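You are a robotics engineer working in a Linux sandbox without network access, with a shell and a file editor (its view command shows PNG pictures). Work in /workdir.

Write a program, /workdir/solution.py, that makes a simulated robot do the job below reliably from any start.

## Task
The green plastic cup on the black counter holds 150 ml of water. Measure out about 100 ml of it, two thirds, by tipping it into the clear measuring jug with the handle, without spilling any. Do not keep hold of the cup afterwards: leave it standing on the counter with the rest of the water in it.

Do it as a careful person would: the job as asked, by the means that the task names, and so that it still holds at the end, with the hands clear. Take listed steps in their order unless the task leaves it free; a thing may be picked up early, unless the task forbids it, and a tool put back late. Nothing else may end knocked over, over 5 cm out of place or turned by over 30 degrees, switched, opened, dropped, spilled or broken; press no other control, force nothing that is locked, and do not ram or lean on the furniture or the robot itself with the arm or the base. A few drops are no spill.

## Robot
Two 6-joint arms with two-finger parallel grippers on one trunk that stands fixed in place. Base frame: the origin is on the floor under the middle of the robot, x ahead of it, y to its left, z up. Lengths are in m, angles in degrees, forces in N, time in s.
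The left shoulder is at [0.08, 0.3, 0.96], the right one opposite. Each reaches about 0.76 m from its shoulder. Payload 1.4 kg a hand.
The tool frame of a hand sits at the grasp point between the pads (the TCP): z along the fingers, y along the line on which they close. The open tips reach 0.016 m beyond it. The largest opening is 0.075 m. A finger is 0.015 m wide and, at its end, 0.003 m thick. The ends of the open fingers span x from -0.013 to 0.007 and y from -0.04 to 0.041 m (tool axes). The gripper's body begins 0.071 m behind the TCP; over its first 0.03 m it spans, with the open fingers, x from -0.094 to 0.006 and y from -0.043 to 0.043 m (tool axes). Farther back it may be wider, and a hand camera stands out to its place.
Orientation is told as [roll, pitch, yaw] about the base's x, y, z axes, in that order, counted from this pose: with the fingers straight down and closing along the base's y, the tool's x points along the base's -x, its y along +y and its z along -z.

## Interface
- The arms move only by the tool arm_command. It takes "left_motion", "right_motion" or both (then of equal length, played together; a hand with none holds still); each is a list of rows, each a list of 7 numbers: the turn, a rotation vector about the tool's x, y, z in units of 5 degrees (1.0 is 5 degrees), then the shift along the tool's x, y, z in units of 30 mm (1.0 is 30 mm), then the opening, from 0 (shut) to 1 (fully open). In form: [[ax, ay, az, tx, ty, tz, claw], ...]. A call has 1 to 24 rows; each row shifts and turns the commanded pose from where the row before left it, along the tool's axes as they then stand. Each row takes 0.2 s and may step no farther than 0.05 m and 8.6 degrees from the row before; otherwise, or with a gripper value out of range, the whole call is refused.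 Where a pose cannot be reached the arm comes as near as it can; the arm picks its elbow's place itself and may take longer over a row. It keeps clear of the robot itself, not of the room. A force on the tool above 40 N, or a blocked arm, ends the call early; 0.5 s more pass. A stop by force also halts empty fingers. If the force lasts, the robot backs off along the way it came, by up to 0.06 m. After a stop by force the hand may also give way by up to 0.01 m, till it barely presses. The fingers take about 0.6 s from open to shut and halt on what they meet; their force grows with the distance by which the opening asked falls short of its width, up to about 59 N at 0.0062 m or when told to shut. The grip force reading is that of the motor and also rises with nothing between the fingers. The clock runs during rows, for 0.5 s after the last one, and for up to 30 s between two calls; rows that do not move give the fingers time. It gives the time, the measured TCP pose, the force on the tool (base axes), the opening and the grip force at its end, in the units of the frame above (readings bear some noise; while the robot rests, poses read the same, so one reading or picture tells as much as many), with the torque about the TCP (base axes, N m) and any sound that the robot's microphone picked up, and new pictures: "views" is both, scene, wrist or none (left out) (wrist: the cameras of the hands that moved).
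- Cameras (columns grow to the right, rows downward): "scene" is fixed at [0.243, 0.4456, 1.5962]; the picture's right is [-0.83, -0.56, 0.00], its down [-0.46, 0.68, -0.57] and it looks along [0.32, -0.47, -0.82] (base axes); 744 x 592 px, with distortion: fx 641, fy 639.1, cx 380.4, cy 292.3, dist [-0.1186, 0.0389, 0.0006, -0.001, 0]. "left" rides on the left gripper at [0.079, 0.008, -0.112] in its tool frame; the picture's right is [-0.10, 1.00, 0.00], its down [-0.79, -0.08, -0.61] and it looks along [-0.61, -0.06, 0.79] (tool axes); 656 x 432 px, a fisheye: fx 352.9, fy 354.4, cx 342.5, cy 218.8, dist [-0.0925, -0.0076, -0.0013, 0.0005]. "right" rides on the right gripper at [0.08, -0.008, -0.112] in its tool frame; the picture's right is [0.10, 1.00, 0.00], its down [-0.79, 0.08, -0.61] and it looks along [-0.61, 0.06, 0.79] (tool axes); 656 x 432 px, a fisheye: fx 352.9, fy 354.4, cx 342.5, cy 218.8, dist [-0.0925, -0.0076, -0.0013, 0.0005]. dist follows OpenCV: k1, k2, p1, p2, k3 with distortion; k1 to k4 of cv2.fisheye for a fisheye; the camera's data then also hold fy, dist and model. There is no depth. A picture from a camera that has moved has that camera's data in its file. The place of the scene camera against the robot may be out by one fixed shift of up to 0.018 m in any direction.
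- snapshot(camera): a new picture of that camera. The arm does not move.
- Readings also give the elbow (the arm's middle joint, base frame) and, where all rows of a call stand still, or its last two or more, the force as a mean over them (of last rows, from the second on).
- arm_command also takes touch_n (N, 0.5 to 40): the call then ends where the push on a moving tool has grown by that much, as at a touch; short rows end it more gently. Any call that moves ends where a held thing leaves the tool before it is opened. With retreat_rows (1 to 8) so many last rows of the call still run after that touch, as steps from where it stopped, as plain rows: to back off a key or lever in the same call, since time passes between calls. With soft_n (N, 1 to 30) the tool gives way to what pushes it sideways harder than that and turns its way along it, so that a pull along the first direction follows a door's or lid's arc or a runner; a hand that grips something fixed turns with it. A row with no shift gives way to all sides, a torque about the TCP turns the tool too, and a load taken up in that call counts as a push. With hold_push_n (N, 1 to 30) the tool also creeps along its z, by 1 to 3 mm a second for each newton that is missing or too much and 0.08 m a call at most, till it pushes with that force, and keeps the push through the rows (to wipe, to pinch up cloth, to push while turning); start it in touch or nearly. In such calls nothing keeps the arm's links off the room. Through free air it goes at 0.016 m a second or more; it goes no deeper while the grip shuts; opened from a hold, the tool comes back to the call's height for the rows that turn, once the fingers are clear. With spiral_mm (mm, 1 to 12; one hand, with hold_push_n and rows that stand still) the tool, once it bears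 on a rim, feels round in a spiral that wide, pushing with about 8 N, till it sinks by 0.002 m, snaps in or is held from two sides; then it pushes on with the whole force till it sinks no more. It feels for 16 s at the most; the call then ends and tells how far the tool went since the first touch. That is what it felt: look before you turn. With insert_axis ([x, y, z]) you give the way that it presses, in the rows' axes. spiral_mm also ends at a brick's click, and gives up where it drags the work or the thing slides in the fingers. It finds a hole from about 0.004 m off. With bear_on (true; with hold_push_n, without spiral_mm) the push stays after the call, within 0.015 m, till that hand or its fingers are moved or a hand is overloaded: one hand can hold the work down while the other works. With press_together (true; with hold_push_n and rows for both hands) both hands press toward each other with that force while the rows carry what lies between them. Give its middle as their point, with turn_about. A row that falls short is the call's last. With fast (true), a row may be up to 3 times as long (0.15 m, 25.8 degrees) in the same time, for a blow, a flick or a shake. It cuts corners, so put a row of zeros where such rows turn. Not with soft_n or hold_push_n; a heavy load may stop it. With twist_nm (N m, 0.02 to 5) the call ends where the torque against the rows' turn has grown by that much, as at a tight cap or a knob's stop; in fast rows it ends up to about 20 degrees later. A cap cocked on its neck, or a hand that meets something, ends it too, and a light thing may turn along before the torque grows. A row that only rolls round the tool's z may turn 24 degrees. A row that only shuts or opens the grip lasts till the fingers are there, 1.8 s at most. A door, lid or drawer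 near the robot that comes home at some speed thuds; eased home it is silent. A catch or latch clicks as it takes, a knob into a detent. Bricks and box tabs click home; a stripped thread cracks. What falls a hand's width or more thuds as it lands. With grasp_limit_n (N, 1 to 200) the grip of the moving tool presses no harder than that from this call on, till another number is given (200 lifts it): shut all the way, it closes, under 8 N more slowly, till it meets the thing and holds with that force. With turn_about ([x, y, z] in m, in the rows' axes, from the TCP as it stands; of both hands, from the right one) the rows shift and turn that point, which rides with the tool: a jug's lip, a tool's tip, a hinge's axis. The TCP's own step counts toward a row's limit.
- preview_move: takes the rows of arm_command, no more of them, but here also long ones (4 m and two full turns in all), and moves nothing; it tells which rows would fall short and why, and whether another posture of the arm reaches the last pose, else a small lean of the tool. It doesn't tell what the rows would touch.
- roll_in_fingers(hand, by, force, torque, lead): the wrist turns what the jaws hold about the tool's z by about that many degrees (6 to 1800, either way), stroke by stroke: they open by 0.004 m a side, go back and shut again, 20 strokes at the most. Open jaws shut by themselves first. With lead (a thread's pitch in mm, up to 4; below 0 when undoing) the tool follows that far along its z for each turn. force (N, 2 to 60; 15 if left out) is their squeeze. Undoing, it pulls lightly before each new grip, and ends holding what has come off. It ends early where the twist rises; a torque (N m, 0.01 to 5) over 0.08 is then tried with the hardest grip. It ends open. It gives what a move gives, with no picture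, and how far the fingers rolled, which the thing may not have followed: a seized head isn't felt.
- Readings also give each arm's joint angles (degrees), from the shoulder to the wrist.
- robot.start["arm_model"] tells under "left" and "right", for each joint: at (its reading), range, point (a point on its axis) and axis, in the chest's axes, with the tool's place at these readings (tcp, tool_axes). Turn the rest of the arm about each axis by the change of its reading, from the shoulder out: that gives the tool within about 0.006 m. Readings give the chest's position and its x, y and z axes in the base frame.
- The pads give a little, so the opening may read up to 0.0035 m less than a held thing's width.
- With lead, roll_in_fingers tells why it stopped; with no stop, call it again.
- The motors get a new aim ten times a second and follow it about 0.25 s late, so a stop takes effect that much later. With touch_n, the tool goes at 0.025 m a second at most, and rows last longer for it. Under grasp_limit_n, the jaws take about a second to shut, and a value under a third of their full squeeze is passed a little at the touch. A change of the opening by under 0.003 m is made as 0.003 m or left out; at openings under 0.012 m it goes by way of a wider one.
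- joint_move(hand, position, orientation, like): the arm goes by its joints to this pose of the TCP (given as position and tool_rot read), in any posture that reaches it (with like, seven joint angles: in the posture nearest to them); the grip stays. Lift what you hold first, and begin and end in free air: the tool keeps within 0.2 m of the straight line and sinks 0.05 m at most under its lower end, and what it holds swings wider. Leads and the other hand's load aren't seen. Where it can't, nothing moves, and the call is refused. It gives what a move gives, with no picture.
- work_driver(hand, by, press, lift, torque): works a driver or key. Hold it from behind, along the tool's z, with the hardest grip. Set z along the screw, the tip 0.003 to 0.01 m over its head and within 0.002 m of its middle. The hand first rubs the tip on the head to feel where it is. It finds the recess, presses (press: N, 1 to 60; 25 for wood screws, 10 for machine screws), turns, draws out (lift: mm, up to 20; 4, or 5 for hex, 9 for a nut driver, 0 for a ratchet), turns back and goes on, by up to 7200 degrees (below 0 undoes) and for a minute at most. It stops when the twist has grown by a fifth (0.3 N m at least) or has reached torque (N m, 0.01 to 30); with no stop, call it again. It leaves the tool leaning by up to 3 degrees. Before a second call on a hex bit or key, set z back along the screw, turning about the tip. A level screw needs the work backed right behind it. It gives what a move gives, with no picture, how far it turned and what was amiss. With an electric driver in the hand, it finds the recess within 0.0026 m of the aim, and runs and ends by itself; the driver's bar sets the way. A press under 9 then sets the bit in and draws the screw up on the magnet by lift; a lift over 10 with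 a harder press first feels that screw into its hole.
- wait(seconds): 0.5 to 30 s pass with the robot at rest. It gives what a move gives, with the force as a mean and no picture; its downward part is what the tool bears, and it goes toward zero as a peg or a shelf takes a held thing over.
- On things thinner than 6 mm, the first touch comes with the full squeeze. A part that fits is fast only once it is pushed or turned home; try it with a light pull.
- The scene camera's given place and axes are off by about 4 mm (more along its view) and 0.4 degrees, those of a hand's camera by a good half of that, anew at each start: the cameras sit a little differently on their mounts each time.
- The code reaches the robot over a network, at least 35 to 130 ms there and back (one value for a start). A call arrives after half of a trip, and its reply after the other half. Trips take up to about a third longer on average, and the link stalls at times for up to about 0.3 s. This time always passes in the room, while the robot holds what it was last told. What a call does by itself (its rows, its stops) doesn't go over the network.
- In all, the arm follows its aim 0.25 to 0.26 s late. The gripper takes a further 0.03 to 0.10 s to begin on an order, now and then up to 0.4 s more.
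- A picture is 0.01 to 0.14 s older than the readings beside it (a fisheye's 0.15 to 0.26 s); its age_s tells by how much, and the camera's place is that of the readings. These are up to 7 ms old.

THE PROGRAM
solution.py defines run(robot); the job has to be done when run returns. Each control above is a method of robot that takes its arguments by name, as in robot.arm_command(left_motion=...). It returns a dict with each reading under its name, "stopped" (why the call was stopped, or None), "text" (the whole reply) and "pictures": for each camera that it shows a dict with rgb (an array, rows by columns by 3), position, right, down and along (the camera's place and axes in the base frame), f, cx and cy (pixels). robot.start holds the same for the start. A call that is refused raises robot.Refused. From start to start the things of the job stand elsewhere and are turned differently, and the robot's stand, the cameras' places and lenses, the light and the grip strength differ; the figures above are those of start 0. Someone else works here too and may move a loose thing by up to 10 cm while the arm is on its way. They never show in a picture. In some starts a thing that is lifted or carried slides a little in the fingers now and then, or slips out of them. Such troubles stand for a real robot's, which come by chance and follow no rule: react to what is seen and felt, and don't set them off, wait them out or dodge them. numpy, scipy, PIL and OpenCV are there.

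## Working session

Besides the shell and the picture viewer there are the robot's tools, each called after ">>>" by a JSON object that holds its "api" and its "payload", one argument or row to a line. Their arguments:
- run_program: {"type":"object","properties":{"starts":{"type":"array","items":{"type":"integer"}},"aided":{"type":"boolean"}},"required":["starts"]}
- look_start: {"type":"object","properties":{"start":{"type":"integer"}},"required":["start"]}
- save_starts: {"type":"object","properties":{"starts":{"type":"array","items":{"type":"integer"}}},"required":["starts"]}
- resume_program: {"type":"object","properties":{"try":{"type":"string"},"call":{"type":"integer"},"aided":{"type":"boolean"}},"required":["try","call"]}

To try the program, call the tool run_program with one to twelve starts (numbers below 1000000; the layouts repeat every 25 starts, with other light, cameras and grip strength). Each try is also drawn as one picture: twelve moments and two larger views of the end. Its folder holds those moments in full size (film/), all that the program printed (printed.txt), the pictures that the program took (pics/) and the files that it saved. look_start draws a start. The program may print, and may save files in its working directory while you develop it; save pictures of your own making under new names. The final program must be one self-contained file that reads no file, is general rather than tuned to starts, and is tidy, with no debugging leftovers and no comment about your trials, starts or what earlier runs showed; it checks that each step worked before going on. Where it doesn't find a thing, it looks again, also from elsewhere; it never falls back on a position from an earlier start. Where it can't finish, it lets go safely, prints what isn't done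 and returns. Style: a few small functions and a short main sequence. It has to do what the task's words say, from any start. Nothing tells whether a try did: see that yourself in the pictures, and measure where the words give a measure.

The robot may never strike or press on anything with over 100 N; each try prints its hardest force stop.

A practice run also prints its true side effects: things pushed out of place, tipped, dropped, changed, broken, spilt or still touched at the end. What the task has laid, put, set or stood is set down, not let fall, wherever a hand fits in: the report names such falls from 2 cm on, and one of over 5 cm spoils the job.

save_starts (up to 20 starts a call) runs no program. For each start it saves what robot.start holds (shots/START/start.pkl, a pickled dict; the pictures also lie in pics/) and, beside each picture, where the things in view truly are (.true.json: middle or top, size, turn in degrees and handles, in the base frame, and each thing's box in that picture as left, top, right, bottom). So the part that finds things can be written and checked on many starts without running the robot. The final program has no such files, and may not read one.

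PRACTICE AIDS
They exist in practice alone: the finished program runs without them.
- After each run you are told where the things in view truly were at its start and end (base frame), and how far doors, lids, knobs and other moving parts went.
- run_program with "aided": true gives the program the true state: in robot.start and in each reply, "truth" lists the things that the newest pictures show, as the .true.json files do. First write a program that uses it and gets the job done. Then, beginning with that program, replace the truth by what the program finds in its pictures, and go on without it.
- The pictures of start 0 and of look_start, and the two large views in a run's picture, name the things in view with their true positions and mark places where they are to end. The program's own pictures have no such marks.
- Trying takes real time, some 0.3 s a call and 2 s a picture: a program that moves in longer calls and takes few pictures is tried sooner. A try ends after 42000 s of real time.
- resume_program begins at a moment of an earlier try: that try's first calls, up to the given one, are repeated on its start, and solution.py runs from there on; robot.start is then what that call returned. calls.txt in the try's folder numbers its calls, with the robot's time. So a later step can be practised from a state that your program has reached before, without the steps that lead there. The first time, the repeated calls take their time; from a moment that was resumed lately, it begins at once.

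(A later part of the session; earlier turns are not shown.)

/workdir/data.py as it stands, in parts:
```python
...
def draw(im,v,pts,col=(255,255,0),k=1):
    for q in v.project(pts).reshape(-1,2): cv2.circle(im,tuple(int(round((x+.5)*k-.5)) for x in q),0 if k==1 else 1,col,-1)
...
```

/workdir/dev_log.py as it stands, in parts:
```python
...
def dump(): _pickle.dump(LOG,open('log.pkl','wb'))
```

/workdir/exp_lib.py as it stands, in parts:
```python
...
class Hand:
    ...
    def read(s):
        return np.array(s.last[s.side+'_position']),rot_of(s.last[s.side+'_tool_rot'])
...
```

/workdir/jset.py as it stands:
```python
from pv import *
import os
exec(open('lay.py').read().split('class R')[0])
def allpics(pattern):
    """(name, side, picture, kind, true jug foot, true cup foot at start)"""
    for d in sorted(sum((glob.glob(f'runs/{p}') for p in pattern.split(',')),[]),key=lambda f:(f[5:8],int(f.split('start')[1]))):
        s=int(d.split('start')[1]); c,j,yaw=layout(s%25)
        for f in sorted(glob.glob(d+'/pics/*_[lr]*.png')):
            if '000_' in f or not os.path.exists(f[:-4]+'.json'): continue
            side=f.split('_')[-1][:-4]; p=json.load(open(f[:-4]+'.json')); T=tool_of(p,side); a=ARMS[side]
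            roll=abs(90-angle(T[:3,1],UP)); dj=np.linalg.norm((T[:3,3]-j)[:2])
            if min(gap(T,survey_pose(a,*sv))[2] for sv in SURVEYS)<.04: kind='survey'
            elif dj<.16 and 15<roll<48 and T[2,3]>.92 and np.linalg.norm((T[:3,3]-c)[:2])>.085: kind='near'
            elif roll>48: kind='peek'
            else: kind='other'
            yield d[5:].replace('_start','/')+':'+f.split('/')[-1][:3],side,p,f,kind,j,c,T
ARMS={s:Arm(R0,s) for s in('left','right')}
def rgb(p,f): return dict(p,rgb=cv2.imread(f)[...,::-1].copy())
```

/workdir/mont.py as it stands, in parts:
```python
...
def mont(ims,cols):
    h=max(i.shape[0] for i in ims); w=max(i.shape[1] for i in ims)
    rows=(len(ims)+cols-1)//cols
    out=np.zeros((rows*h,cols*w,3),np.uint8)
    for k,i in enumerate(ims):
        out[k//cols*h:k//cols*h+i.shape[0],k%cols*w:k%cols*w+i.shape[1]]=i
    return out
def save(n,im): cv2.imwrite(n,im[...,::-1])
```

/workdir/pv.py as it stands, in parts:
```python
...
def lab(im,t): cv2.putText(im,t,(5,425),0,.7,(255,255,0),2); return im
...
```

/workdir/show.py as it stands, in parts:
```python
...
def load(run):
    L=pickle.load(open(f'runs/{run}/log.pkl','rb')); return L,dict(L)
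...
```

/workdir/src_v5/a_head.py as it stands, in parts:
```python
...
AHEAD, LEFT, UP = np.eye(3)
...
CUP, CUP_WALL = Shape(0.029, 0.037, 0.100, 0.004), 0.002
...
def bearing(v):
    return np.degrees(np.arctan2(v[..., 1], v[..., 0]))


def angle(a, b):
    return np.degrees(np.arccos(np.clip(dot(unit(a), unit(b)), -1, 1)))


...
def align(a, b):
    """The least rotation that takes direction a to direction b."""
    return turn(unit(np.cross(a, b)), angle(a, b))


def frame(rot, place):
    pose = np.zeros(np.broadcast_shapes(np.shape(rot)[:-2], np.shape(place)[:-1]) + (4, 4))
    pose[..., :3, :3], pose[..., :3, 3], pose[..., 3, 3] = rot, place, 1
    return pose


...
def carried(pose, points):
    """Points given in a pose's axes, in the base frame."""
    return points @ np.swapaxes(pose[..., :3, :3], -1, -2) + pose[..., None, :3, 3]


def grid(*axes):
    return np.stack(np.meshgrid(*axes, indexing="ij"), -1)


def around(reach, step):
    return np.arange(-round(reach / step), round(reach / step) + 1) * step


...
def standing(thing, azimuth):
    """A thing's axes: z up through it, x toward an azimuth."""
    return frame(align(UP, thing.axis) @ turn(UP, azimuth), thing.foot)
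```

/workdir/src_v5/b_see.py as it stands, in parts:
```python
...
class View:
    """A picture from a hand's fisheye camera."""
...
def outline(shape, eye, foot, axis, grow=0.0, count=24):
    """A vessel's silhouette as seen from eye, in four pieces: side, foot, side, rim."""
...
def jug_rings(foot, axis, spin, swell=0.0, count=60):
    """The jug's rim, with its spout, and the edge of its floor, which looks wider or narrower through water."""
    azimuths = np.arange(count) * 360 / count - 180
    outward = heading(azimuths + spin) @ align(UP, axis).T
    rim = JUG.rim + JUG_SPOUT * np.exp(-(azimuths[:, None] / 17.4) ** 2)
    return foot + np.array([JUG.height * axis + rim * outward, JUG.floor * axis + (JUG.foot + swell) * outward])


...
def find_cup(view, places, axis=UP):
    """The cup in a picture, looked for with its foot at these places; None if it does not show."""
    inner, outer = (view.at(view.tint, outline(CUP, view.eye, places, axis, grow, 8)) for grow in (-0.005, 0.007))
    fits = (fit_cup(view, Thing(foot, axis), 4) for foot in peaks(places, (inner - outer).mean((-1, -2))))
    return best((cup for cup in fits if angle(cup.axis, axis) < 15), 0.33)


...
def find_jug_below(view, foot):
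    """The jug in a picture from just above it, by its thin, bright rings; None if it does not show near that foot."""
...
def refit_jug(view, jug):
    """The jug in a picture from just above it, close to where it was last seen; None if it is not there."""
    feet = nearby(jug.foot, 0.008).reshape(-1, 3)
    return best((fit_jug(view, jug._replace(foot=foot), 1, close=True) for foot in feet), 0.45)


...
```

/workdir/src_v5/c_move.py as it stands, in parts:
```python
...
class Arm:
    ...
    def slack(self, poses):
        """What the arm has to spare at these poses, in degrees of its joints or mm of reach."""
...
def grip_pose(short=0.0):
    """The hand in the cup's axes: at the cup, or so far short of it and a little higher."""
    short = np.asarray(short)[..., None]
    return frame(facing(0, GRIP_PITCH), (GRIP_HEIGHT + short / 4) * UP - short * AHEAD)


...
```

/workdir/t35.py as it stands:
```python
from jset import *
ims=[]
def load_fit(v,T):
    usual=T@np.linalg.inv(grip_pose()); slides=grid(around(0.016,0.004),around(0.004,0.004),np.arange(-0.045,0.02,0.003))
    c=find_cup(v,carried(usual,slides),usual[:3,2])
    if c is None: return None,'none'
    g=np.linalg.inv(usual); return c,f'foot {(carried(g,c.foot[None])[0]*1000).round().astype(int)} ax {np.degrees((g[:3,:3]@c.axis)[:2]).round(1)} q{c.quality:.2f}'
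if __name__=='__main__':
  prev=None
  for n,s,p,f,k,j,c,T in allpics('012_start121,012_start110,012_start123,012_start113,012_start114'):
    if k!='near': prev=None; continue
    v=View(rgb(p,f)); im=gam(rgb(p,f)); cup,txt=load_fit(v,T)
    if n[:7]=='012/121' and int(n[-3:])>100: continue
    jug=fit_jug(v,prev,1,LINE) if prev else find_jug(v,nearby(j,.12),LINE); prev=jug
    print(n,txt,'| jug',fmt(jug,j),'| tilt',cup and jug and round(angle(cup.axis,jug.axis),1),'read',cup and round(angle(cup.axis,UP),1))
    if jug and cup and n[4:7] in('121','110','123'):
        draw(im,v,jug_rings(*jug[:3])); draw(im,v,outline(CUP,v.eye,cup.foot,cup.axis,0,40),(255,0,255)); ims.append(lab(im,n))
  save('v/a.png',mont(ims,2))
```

>>> {"api": "run_program", "payload": {
  "starts": [200,201,202,203,204,205,206,207,208,209,210,211],
  "aided": false
}}

```text
start 200: the program ran to its end; ended at 86 s after 45 calls; force stops 0; side effects: none; picture: runs/017_start200/film.png
truly, at the start (base frame, m): plastic cup middle [0.558, -0.107, 0.794], turned 71.0 degrees; measuring jug middle [0.666, 0.145, 0.816], turned -122.0 degrees; spare pump head middle [0.822, 0.299, 0.895], slid to -0.0 (shut 0.0, open 0.011); spare pump middle [0.83, 0.3, 0.813], turned -82.0 degrees; clear spare bottle middle [0.83, 0.3, 0.805], turned -82.0 degrees
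truly, at the end (base frame, m): plastic cup middle [0.564, -0.114, 0.794], turned 71.0 degrees; measuring jug middle [0.666, 0.145, 0.816], turned -122.0 degrees
truly, parts that move: spare pump head slides from 0 (shut) to 11 (open) mm: -0 at the start, -0 to -0 on the way, -0 at the end; top vanity unit drawer slides from 0 (shut) to 415 (open) mm: 0 at the start, 0 to 0 on the way, 0 at the end; second vanity unit drawer slides from 0 (shut) to 415 (open) mm: 0 at the start, 0 to 0 on the way, 0 at the end; left cleaning cupboard door turns from 0 (shut) to 108 (open) degrees: 0 at the start, 0 to 0 on the way, 0 at the end
Done: the cup held 150 ml and was last seen standing with 48 ml.

start 201: the program ran to its end; ended at 140 s after 82 calls; force stops 0; side effects: none; picture: runs/017_start201/film.png
truly, at the start (base frame, m): plastic cup middle [0.683, -0.119, 0.794], turned -67.0 degrees; measuring jug middle [0.57, 0.197, 0.816], turned 95.0 degrees; spare pump head middle [0.822, 0.349, 0.895], slid to -0.0 (shut 0.0, open 0.011); spare pump middle [0.83, 0.35, 0.813], turned -82.0 degrees; clear spare bottle middle [0.83, 0.35, 0.805], turned -82.0 degrees
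truly, at the end (base frame, m): plastic cup middle [0.649, -0.002, 0.794], turned -75.0 degrees; measuring jug middle [0.57, 0.197, 0.816], turned 96.0 degrees
truly, parts that move: spare pump head slides from 0 (shut) to 11 (open) mm: -0 at the start, -0 to -0 on the way, -0 at the end; top vanity unit drawer slides from 0 (shut) to 415 (open) mm: 0 at the start, 0 to 0 on the way, 0 at the end; left cleaning cupboard door turns from 0 (shut) to 108 (open) degrees: 0 at the start, 0 to 0 on the way, 0 at the end; second vanity unit drawer slides from 0 (shut) to 415 (open) mm: 0 at the start, 0 to 0 on the way, 0 at the end
Setback: the right arm does not reach over the jug.
Done: the cup held 151 ml and was last seen standing with 48 ml.

start 202: the program ran to its end; ended at 77 s after 44 calls; force stops 0; side effects: none; picture: runs/017_start202/film.png
truly, at the start (base frame, m): plastic cup middle [0.61, -0.227, 0.794], turned -16.0 degrees; measuring jug middle [0.599, -0.01, 0.816], turned 71.0 degrees; spare pump head middle [0.772, 0.299, 0.895], slid to -0.0 (shut 0.0, open 0.011); spare pump middle [0.78, 0.3, 0.813], turned -82.0 degrees; clear spare bottle middle [0.78, 0.3, 0.805], turned -82.0 degrees; sponge middle [0.78, -0.29, 0.76]; top vanity unit drawer middle [0.708, 0.115, 0.632], slid to 0.0 (shut 0.0, open 0.415); toothbrush middle [0.82, -0.19, 0.752], turned -10.0 degrees
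truly, at the end (base frame, m): plastic cup middle [0.611, -0.228, 0.794], turned -23.0 degrees; measuring jug middle [0.599, -0.01, 0.816], turned 71.0 degrees; spare pump head middle [0.772, 0.299, 0.895], slid to -0.0 (shut 0.0, open 0.011)
truly, parts that move: spare pump head slides from 0 (shut) to 11 (open) mm: -0 at the start, -0 to -0 on the way, -0 at the end; top vanity unit drawer slides from 0 (shut) to 415 (open) mm: 0 at the start, 0 to 0 on the way, 0 at the end; left cleaning cupboard door turns from 0 (shut) to 108 (open) degrees: 0 at the start, 0 to 0 on the way, 0 at the end
Done: the cup held 151 ml and was last seen standing with 51 ml.

start 203: the program ran to its end; ended at 85 s after 45 calls; force stops 0; side effects: none; picture: runs/017_start203/film.png
truly, at the start (base frame, m): plastic cup middle [0.516, -0.165, 0.794], turned -87.0 degrees; measuring jug middle [0.629, 0.211, 0.816], turned -16.0 degrees; spare pump head middle [0.772, 0.349, 0.895], slid to -0.0 (shut 0.0, open 0.011); spare pump middle [0.78, 0.35, 0.813], turned -82.0 degrees; clear spare bottle middle [0.78, 0.35, 0.805], turned -82.0 degrees; sponge middle [0.78, -0.24, 0.76]; top vanity unit drawer middle [0.708, 0.165, 0.632], slid to 0.0 (shut 0.0, open 0.415); scrubbing brush middle [0.827, -0.35, 0.786], turned 5.0 degrees
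truly, at the end (base frame, m): plastic cup middle [0.521, -0.17, 0.794], turned -91.0 degrees; measuring jug middle [0.629, 0.211, 0.816], turned -16.0 degrees; spare pump head middle [0.772, 0.349, 0.895], slid to -0.0 (shut 0.0, open 0.011)
truly, parts that move: spare pump head slides from 0 (shut) to 11 (open) mm: -0 at the start, -0 to -0 on the way, -0 at the end; top vanity unit drawer slides from 0 (shut) to 415 (open) mm: 0 at the start, 0 to 0 on the way, 0 at the end; left cleaning cupboard door turns from 0 (shut) to 108 (open) degrees: 0 at the start, 0 to 0 on the way, 0 at the end
Done: the cup held 151 ml and was last seen standing with 50 ml.

start 204: the program ran to its end; ended at 79 s after 44 calls; force stops 0; side effects: none; picture: runs/017_start204/film.png
truly, at the start (base frame, m): plastic cup middle [0.625, -0.272, 0.794], turned 173.0 degrees; measuring jug middle [0.577, 0.116, 0.816], turned 173.0 degrees; spare pump head middle [0.772, 0.349, 0.895], slid to -0.0 (shut 0.0, open 0.011); spare pump middle [0.78, 0.35, 0.813], turned -82.0 degrees; clear spare bottle middle [0.78, 0.35, 0.805], turned -82.0 degrees; sponge middle [0.78, -0.24, 0.76]; top vanity unit drawer middle [0.708, 0.165, 0.632], slid to 0.0 (shut 0.0, open 0.415); scrubbing brush middle [0.827, -0.35, 0.786], turned 5.0 degrees
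truly, at the end (base frame, m): plastic cup middle [0.628, -0.276, 0.794], turned 173.0 degrees; measuring jug middle [0.577, 0.116, 0.816], turned 173.0 degrees; spare pump head middle [0.772, 0.349, 0.895], slid to -0.0 (shut 0.0, open 0.011)
truly, parts that move: spare pump head slides from 0 (shut) to 11 (open) mm: -0 at the start, -0 to -0 on the way, -0 at the end; top vanity unit drawer slides from 0 (shut) to 415 (open) mm: 0 at the start, 0 to 0 on the way, 0 at the end; left cleaning cupboard door turns from 0 (shut) to 108 (open) degrees: 0 at the start, 0 to 0 on the way, 0 at the end
Done: the cup held 152 ml and was last seen standing with 54 ml.

start 205: the program ran to its end; ended at 82 s after 48 calls; force stops 0; side effects: none; picture: runs/017_start205/film.png
truly, at the start (base frame, m): plastic cup middle [0.624, -0.249, 0.794], turned -108.0 degrees; measuring jug middle [0.541, 0.07, 0.816], turned 77.0 degrees; spare pump head middle [0.772, 0.349, 0.895], slid to -0.0 (shut 0.0, open 0.011); spare pump middle [0.78, 0.35, 0.813], turned -82.0 degrees; clear spare bottle middle [0.78, 0.35, 0.805], turned -82.0 degrees; sponge middle [0.78, -0.24, 0.76]; top vanity unit drawer middle [0.708, 0.165, 0.632], slid to 0.0 (shut 0.0, open 0.415); scrubbing brush middle [0.827, -0.35, 0.786], turned 5.0 degrees
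truly, at the end (base frame, m): plastic cup middle [0.636, -0.25, 0.794], turned -99.0 degrees; measuring jug middle [0.541, 0.07, 0.816], turned 77.0 degrees; spare pump head middle [0.772, 0.349, 0.895], slid to -0.0 (shut 0.0, open 0.011)
truly, parts that move: spare pump head slides from 0 (shut) to 11 (open) mm: -0 at the start, -0 to -0 on the way, -0 at the end; top vanity unit drawer slides from 0 (shut) to 415 (open) mm: 0 at the start, 0 to 0 on the way, 0 at the end; left cleaning cupboard door turns from 0 (shut) to 108 (open) degrees: 0 at the start, 0 to 0 on the way, 0 at the end
Done: the cup held 152 ml and was last seen standing with 48 ml.

start 206: the program ran to its end; ended at 95 s after 53 calls; force stops 0; side effects: spilled 1 ml, and the words allow no drop; picture: runs/017_start206/film.png
truly, at the start (base frame, m): plastic cup middle [0.639, -0.203, 0.794], turned 22.0 degrees; measuring jug middle [0.633, 0.015, 0.816], turned 74.0 degrees; spare pump head middle [0.772, 0.349, 0.895], slid to -0.0 (shut 0.0, open 0.011); spare pump middle [0.78, 0.35, 0.813], turned -82.0 degrees; clear spare bottle middle [0.78, 0.35, 0.805], turned -82.0 degrees; sponge middle [0.78, -0.24, 0.76]; top vanity unit drawer middle [0.708, 0.165, 0.632], slid to 0.0 (shut 0.0, open 0.415); scrubbing brush middle [0.827, -0.35, 0.786], turned 5.0 degrees
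truly, at the end (base frame, m): plastic cup middle [0.646, -0.2, 0.794], turned 33.0 degrees; measuring jug middle [0.633, 0.015, 0.816], turned 74.0 degrees; spare pump head middle [0.772, 0.349, 0.895], slid to -0.0 (shut 0.0, open 0.011)
truly, parts that move: spare pump head slides from 0 (shut) to 11 (open) mm: -0 at the start, -0 to -0 on the way, -0 at the end; top vanity unit drawer slides from 0 (shut) to 415 (open) mm: 0 at the start, 0 to 0 on the way, 0 at the end; left cleaning cupboard door turns from 0 (shut) to 108 (open) degrees: 0 at the start, 0 to 0 on the way, 0 at the end
Done: the cup held 150 ml and was last seen standing with 47 ml.

start 207: the program ran to its end; ended at 79 s after 44 calls; force stops 0; side effects: none; picture: runs/017_start207/film.png
truly, at the start (base frame, m): plastic cup middle [0.602, -0.214, 0.794], turned 162.0 degrees; measuring jug middle [0.616, 0.066, 0.816], turned 84.0 degrees; spare pump head middle [0.722, 0.349, 0.895], slid to -0.0 (shut 0.0, open 0.011); spare pump middle [0.73, 0.35, 0.813], turned -82.0 degrees; clear spare bottle middle [0.73, 0.35, 0.805], turned -82.0 degrees; sponge middle [0.73, -0.24, 0.76]; scrubbing brush middle [0.777, -0.35, 0.786], turned 5.0 degrees; funnel middle [0.75, 0.12, 0.783], turned 70.0 degrees; toothbrush middle [0.77, -0.14, 0.752], turned -10.0 degrees; tumbler middle [0.74, -0.04, 0.79], turned -90.0 degrees; blue refill cap middle [0.84, 0.25, 0.91], turned -98.0 degrees
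truly, at the end (base frame, m): plastic cup middle [0.607, -0.214, 0.794], turned 162.0 degrees; measuring jug middle [0.616, 0.066, 0.816], turned 84.0 degrees; spare pump head middle [0.722, 0.349, 0.895], slid to -0.0 (shut 0.0, open 0.011); spare pump middle [0.73, 0.35, 0.813], turned -82.0 degrees
truly, parts that move: spare pump head slides from 0 (shut) to 11 (open) mm: -0 at the start, -0 to -0 on the way, -0 at the end; left cleaning cupboard door turns from 0 (shut) to 108 (open) degrees: 0 at the start, 0 to 0 on the way, 0 at the end
Done: the cup held 151 ml and was last seen standing with 52 ml.

start 208: the program ran to its end; ended at 156 s after 84 calls; force stops 0; side effects: none; picture: runs/017_start208/film.png
truly, at the start (base frame, m): plastic cup middle [0.577, -0.142, 0.794], turned 97.0 degrees; measuring jug middle [0.559, 0.146, 0.816], turned -150.0 degrees; spare pump head middle [0.772, 0.399, 0.895], slid to -0.0 (shut 0.0, open 0.011); spare pump middle [0.78, 0.4, 0.813], turned -82.0 degrees; clear spare bottle middle [0.78, 0.4, 0.805], turned -82.0 degrees; top vanity unit drawer middle [0.708, 0.215, 0.632], slid to 0.0 (shut 0.0, open 0.415); sponge middle [0.78, -0.19, 0.76]; scrubbing brush middle [0.827, -0.3, 0.786], turned 5.0 degrees; funnel middle [0.8, 0.17, 0.783], turned 70.0 degrees
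truly, at the end (base frame, m): plastic cup middle [0.562, -0.142, 0.794], turned 89.0 degrees; measuring jug middle [0.559, 0.146, 0.816], turned -150.0 degrees; spare pump head middle [0.772, 0.399, 0.895], slid to -0.0 (shut 0.0, open 0.011)
truly, parts that move: spare pump head slides from 0 (shut) to 11 (open) mm: -0 at the start, -0 to -0 on the way, -0 at the end; top vanity unit drawer slides from 0 (shut) to 415 (open) mm: 0 at the start, 0 to 0 on the way, 0 at the end; left cleaning cupboard door turns from 0 (shut) to 108 (open) degrees: 0 at the start, 0 to 0 on the way, 0 at the end
Setback: the cup has slid in the fingers.
Done: the cup held 152 ml and was last seen standing with 60 ml.

start 209: the program ran to its end; ended at 82 s after 45 calls; force stops 0; side effects: none; picture: runs/017_start209/film.png
truly, at the start (base frame, m): plastic cup middle [0.573, -0.135, 0.794], turned -87.0 degrees; measuring jug middle [0.523, 0.175, 0.816], turned 96.0 degrees; spare pump head middle [0.722, 0.349, 0.895], slid to -0.0 (shut 0.0, open 0.011); spare pump middle [0.73, 0.35, 0.813], turned -82.0 degrees; clear spare bottle middle [0.73, 0.35, 0.805], turned -82.0 degrees; sponge middle [0.73, -0.24, 0.76]; scrubbing brush middle [0.777, -0.35, 0.786], turned 5.0 degrees; funnel middle [0.75, 0.12, 0.783], turned 70.0 degrees; toothbrush middle [0.77, -0.14, 0.752], turned -10.0 degrees; tumbler middle [0.74, -0.04, 0.79], turned -90.0 degrees; blue refill cap middle [0.84, 0.25, 0.91], turned -98.0 degrees
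truly, at the end (base frame, m): plastic cup middle [0.581, -0.136, 0.794], turned -91.0 degrees; measuring jug middle [0.523, 0.175, 0.816], turned 96.0 degrees; spare pump head middle [0.722, 0.349, 0.895], slid to -0.0 (shut 0.0, open 0.011); spare pump middle [0.73, 0.35, 0.813], turned -82.0 degrees
truly, parts that move: spare pump head slides from 0 (shut) to 11 (open) mm: -0 at the start, -0 to -0 on the way, -0 at the end; second vanity unit drawer slides from 0 (shut) to 415 (open) mm: 0 at the start, 0 to 0 on the way, 0 at the end; left cleaning cupboard door turns from 0 (shut) to 108 (open) degrees: 0 at the start, 0 to 0 on the way, 0 at the end
Done: the cup held 151 ml and was last seen standing with 55 ml.

start 210: the program ran to its end; ended at 84 s after 46 calls; force stops 0; side effects: none; picture: runs/017_start210/film.png
truly, at the start (base frame, m): plastic cup middle [0.513, -0.142, 0.794], turned 174.0 degrees; measuring jug middle [0.539, 0.16, 0.816], turned 8.0 degrees; spare pump head middle [0.772, 0.299, 0.895], slid to -0.0 (shut 0.0, open 0.011); spare pump middle [0.78, 0.3, 0.813], turned -82.0 degrees; clear spare bottle middle [0.78, 0.3, 0.805], turned -82.0 degrees; sponge middle [0.78, -0.29, 0.76]; top vanity unit drawer middle [0.708, 0.115, 0.632], slid to 0.0 (shut 0.0, open 0.415); toothbrush middle [0.82, -0.19, 0.752], turned -10.0 degrees; scrubbing brush middle [0.827, -0.4, 0.786], turned 5.0 degrees
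truly, at the end (base frame, m): plastic cup middle [0.52, -0.148, 0.794], turned 174.0 degrees; measuring jug middle [0.539, 0.16, 0.816], turned 8.0 degrees; spare pump head middle [0.772, 0.299, 0.895], slid to -0.0 (shut 0.0, open 0.011)
truly, parts that move: spare pump head slides from 0 (shut) to 11 (open) mm: -0 at the start, -0 to -0 on the way, -0 at the end; top vanity unit drawer slides from 0 (shut) to 415 (open) mm: 0 at the start, 0 to 0 on the way, 0 at the end; second vanity unit drawer slides from 0 (shut) to 415 (open) mm: 0 at the start, 0 to 0 on the way, 0 at the end; left cleaning cupboard door turns from 0 (shut) to 108 (open) degrees: 0 at the start, 0 to 0 on the way, 0 at the end
Done: the cup held 151 ml and was last seen standing with 51 ml.

start 211: the program ran to its end; ended at 78 s after 45 calls; force stops 0; side effects: none; picture: runs/017_start211/film.png
truly, at the start (base frame, m): plastic cup middle [0.603, -0.226, 0.794], turned -118.0 degrees; measuring jug middle [0.572, 0.058, 0.816], turned 19.0 degrees; spare pump head middle [0.772, 0.399, 0.895], slid to -0.0 (shut 0.0, open 0.011); spare pump middle [0.78, 0.4, 0.813], turned -82.0 degrees; clear spare bottle middle [0.78, 0.4, 0.805], turned -82.0 degrees; top vanity unit drawer middle [0.708, 0.215, 0.632], slid to 0.0 (shut 0.0, open 0.415); sponge middle [0.78, -0.19, 0.76]; scrubbing brush middle [0.827, -0.3, 0.786], turned 5.0 degrees; funnel middle [0.8, 0.17, 0.783], turned 70.0 degrees
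truly, at the end (base frame, m): plastic cup middle [0.608, -0.226, 0.794], turned -119.0 degrees; measuring jug middle [0.572, 0.058, 0.816], turned 19.0 degrees; spare pump head middle [0.772, 0.399, 0.895], slid to -0.0 (shut 0.0, open 0.011)
truly, parts that move: spare pump head slides from 0 (shut) to 11 (open) mm: -0 at the start, -0 to -0 on the way, -0 at the end; top vanity unit drawer slides from 0 (shut) to 415 (open) mm: 0 at the start, 0 to 0 on the way, 0 at the end; left cleaning cupboard door turns from 0 (shut) to 108 (open) degrees: 0 at the start, 0 to 0 on the way, 0 at the end
Done: the cup held 151 ml and was last seen standing with 51 ml.
```

```bash
cd /workdir; cat runs/017_start206/calls.txt | tr '\n' ';'; echo; ls runs/017_start206/pics/*.png | xargs -n1 basename | tr '\n' ' '; echo; ls runs/017_start206/film; cat > t50.py <<'E'
from jset import *
exec(open('src/d_main.py').read())
from t35 import load_fit
ims=[]; prev=None
for n,s,p,f,k,j,c,T in allpics(sys.argv[1]):
    if k in('survey','peek'): prev=None; continue
    if T[2,3]<.87: continue
    v=View(rgb(p,f)); cup,txt=load_fit(v,T); im=gam(rgb(p,f)); jug=None; out=''
    if abs(90-angle(T[:3,1],UP))>15:
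        jug=refit_jug(v,prev) if prev and T[2,3]<1.003 else find_jug_below(v,j); prev=jug
        if jug and cup:
            tw=bearing(align(jug.axis,UP)@cup.axis); F=np.linalg.inv(standing(jug,tw)); ft=carried(F,cup.foot[None])[0]; th=np.radians(angle(cup.axis,jug.axis))
            out=f'tilt {np.degrees(th):.1f} toward {tw:.0f} lip x{1000*(ft[0]+.1*np.sin(th)+.037*np.cos(th)):.0f} y{1000*ft[1]:.0f} heel {1000*(ft[2]-.029*np.sin(th)-.145):.0f} spout {(jug.spin-tw)%360:.0f}'
    print(n,s,k,'z%.3f'%T[2,3],'slack %.0f'%ARMS[s].slack(T[None])[0],txt,'|',fmt(jug,j),out,flush=True)
    if jug: draw(im,v,jug_rings(*jug[:3]))
    if cup: draw(im,v,outline(CUP,v.eye,cup.foot,cup.axis,0,40),(255,0,255))
    ims.append(lab(im,n))
save('v/a.png',mont(ims,2))
E
python t50.py 017_start206
```

```text
1 2.2 s arm_command;2 2.3 s snapshot;3 4.9 s arm_command;4 5.0 s snapshot;5 6.6 s arm_command;6 6.7 s snapshot;7 9.8 s arm_command;8 9.9 s snapshot;9 13.7 s arm_command;10 17.5 s arm_command;11 17.6 s snapshot;12 23.2 s arm_command;13 23.2 s snapshot;14 25.1 s arm_command;15 25.2 s snapshot;16 26.7 s arm_command;17 26.8 s snapshot;18 28.3 s arm_command;19 30.1 s arm_command;20 32.9 s arm_command;21 33.0 s snapshot;22 34.5 s arm_command;23 37.9 s arm_command;24 37.9 s snapshot;25 42.3 s arm_command;26 42.4 s snapshot;27 45.6 s arm_command;28 45.7 s snapshot;29 49.5 s arm_command;30 53.3 s arm_command;31 53.4 s snapshot;32 58.0 s arm_command;33 58.0 s snapshot;34 63.5 s arm_command;35 66.9 s arm_command;36 68.7 s arm_command;37 70.5 s arm_command;38 70.5 s snapshot;39 73.2 s arm_command;40 74.0 s arm_command;41 74.7 s arm_command;42 75.5 s arm_command;43 76.3 s arm_command;44 77.1 s arm_command;45 77.9 s arm_command;46 78.7 s arm_command;47 79.5 s arm_command;48 81.0 s arm_command;49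 84.8 s arm_command;50 88.4 s arm_command;51 88.5 s snapshot;52 93.3 s arm_command;53 94.5 s arm_command;
000_left.png 000_right.png 000_scene.png 002_right.png 004_left.png 007_right.png 009_left.png 013_right.png 016_right.png 018_right.png 020_right.png 025_right.png 029_right.png 032_left.png 034_left.png 038_right.png 041_right.png 048_right.png 064_right.png 
00_0s.png
01_7s.png
02_23s.png
03_28s.png
04_34s.png
05_50s.png
06_58s.png
07_69s.png
08_74s.png
09_79s.png
10_93s.png
11_95s.png
017/206:025 right other z0.960 slack 62 foot [  8  -2 -25] ax [-5.1 -0.3] q0.73 | none 
017/206:029 right near z1.035 slack 9 foot [  7  -2 -25] ax [-4.5  0.1] q0.74 | [13 -3 10] [-2.8  1.3] q0.69 tilt 35.9 toward 107 lip x-43 y-2 heel 58 spout 148
017/206:038 right near z1.025 slack 14 foot [  7  -2 -25] ax [-4.7  0.2] q0.75 | [12 -3 10] [-2.6  1.3] q0.72 tilt 35.8 toward 106 lip x-41 y15 heel 49 spout 149
017/206:041 right near z0.985 slack 23 foot [  8  -2 -25] ax [-4.6  0.2] q0.82 | [ 5 -2  7] [-1.7  1.3] q0.71 tilt 44.3 toward 108 lip x3 y6 heel 17 spout 146
017/206:048 right other z0.924 slack 75 foot [  8  -2 -25] ax [-4.7 -0.4] q0.69 | none 
```

View /workdir/v/a.png

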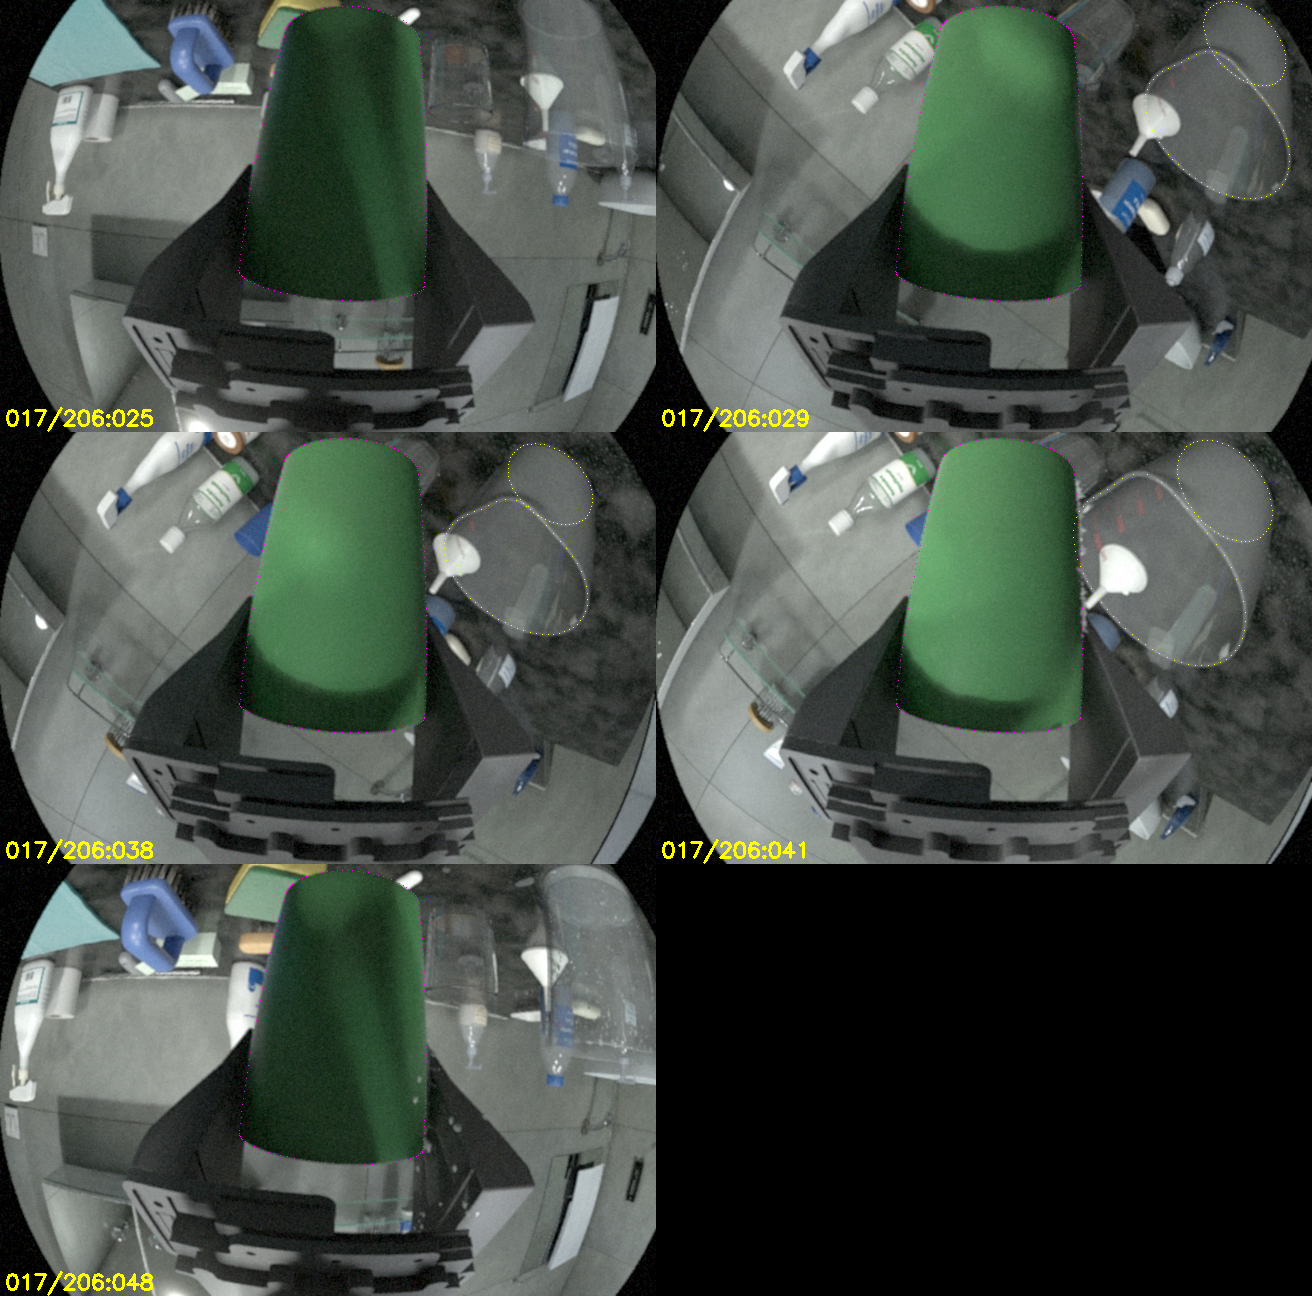

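View /workdir/runs/017_start206/film.png

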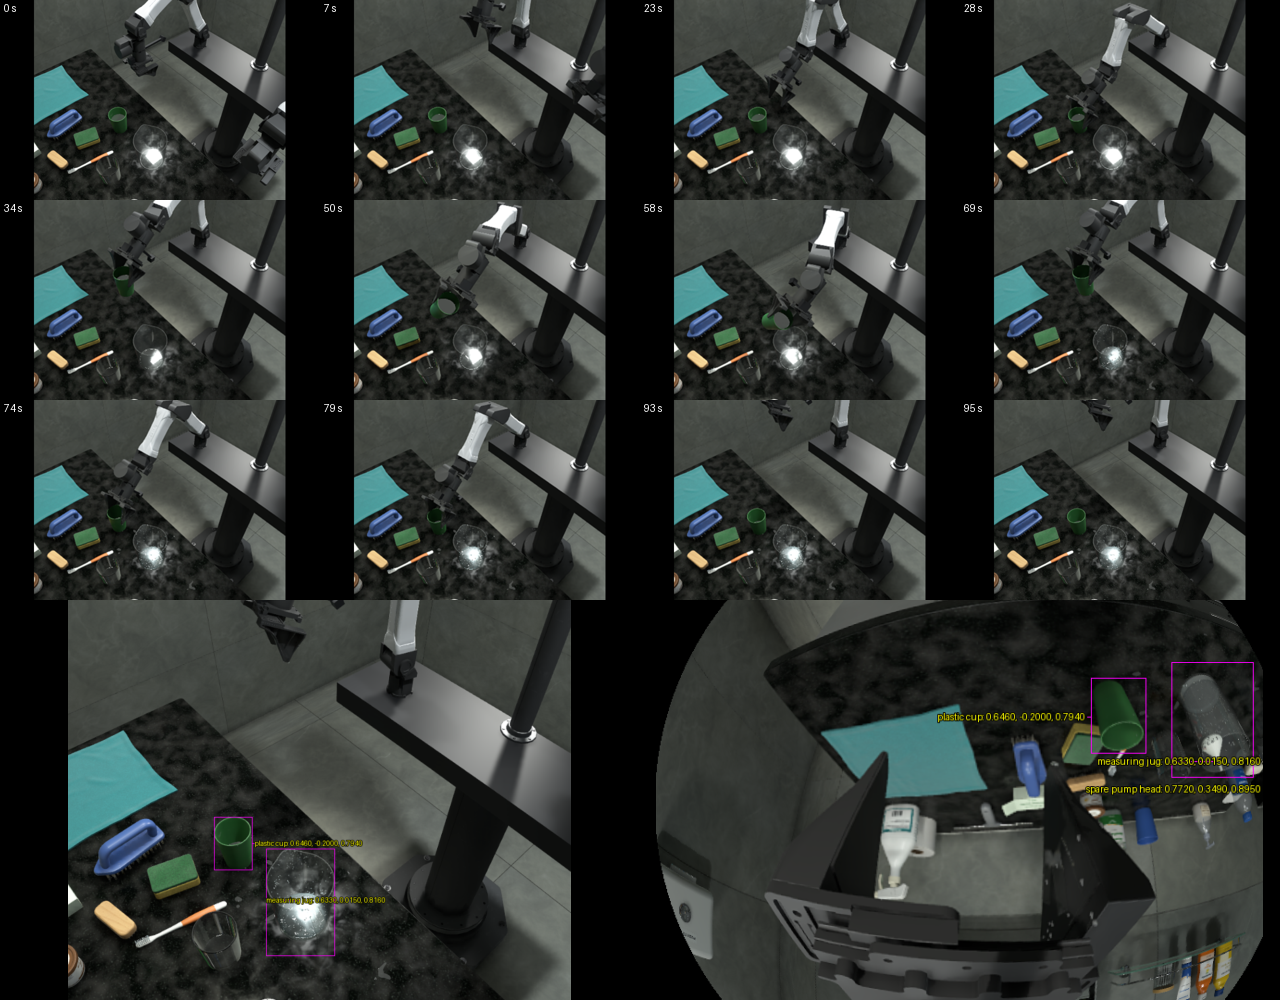

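```bash
cd /workdir && cat > t51.py <<'E'
from jset import *
exec(open('src/d_main.py').read())
out=[]; last=None; run0=None
for n,s,p,f,k,j,c,T in allpics(sys.argv[1]):
    run=n.split(':')[0]
    if run!=run0: last=None; run0=run
    roll=abs(90-angle(T[:3,1],UP))
    if 15<roll<48 and k!='survey' and T[2,3]>.92: last=(n,p,f,T); continue
    if last and k=='other' and .86<T[2,3]<.95:
        n0,p0,f0,T0=last; last=None; v=View(rgb(p0,f0)); usual=T0@np.linalg.inv(grip_pose())
        cup=find_cup(v,carried(usual,grid(np.arange(-0.016,0.03,0.004),around(0.004,0.004),np.arange(-0.054,0.02,0.003))),usual[:3,2])
        if cup is None: continue
        C=frame(align(usual[:3,2],cup.axis)@usual[:3,:3],cup.foot); grip=np.linalg.inv(C)@T0; aside=abs(bearing(C[:3,:3].T@-UP))
        im=gam(rgb(p,f),.5); im=im[150:400,390:540] if s=='right' else im[150:400,130:280][:,::-1]
        out.append((n,s,grip,aside,np.ascontiguousarray(im)))
pickle.dump(out,open(sys.argv[2],'wb'))
E
python t51.py '010*,011*,012*,014*' a.pkl & python t51.py '015*,016*,017*' b.pkl; wait; python - <<'E'
from jset import *
O=pickle.load(open('a.pkl','rb'))+pickle.load(open('b.pkl','rb')); O.sort(key=lambda o:-o[2][2,3]); ims=[]
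for n,s,g,a,im in O:
    im=im.copy(); cv2.putText(im,n[1:-4]+s[0],(2,14),0,.5,(255,255,0),1); cv2.putText(im,f'z{1000*(g[2,3]-.048):.0f} x{1000*g[0,3]:.0f} a{a:.0f}',(2,244),0,.55,(255,255,0),2); ims.append(im)
print(len(O)); save('v/a.png',mont(ims[:48],12))
print([(n[1:-4],round(1000*(g[2,3]-.048)),round(a)) for n,s,g,a,im in O])
E
```

```text
69
[('12/114', 36, 60), ('17/208', 33, 77), ('12/123', 27, 60), ('17/206', 25, 75), ('11/24', 20, 64), ('12/119', 20, 60), ('16/19', 19, 60), ('15/22', 13, 64), ('17/208', 4, 66), ('15/13', 4, 64), ('14/110', 4, 62), ('15/16', 4, 65), ('14/121', 4, 63), ('14/116', 4, 64), ('12/121', 4, 62), ('12/116', 4, 63), ('10/8', 4, 67), ('10/15', 3, 64), ('10/3', 3, 59), ('15/13', 3, 66), ('11/6', 3, 62), ('16/20', 3, 65), ('17/205', 3, 66), ('12/121', 3, 62), ('11/7', 3, 62), ('17/204', 2, 74), ('17/210', 2, 63), ('10/5', 2, 64), ('16/10', 2, 63), ('12/121', 2, 60), ('12/118', 2, 65), ('16/10', 2, 63), ('11/18', 2, 61), ('15/22', 1, 63), ('14/114', 1, 61), ('12/117', 1, 59), ('12/122', 1, 62), ('11/6', 1, 64), ('14/121', 1, 63), ('17/209', 1, 59), ('11/34', 1, 59), ('11/1', 1, 64), ('17/211', 1, 60), ('16/23', 1, 61), ('15/21', 1, 61), ('16/23', 1, 59), ('15/21', 1, 63), ('10/0', 1, 55), ('11/4', 1, 73), ('17/203', 0, 60), ('12/101', 0, 64), ('17/207', 0, 65), ('12/120', 0, 65), ('11/9', 0, 60), ('15/16', 0, 66), ('17/202', 0, 58), ('11/9', 0, 60), ('17/200', 0, 56), ('16/17', -1, 60), ('12/114', -1, 60), ('10/2', -2, 59), ('15/122', -2, 62), ('17/201', -2, 64), ('12/121', -4, 61), ('10/11', -4, 57), ('16/14', -4, 61), ('12/110', -5, 62), ('14/119', -7, 59), ('12/113', -7, 63)]
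```

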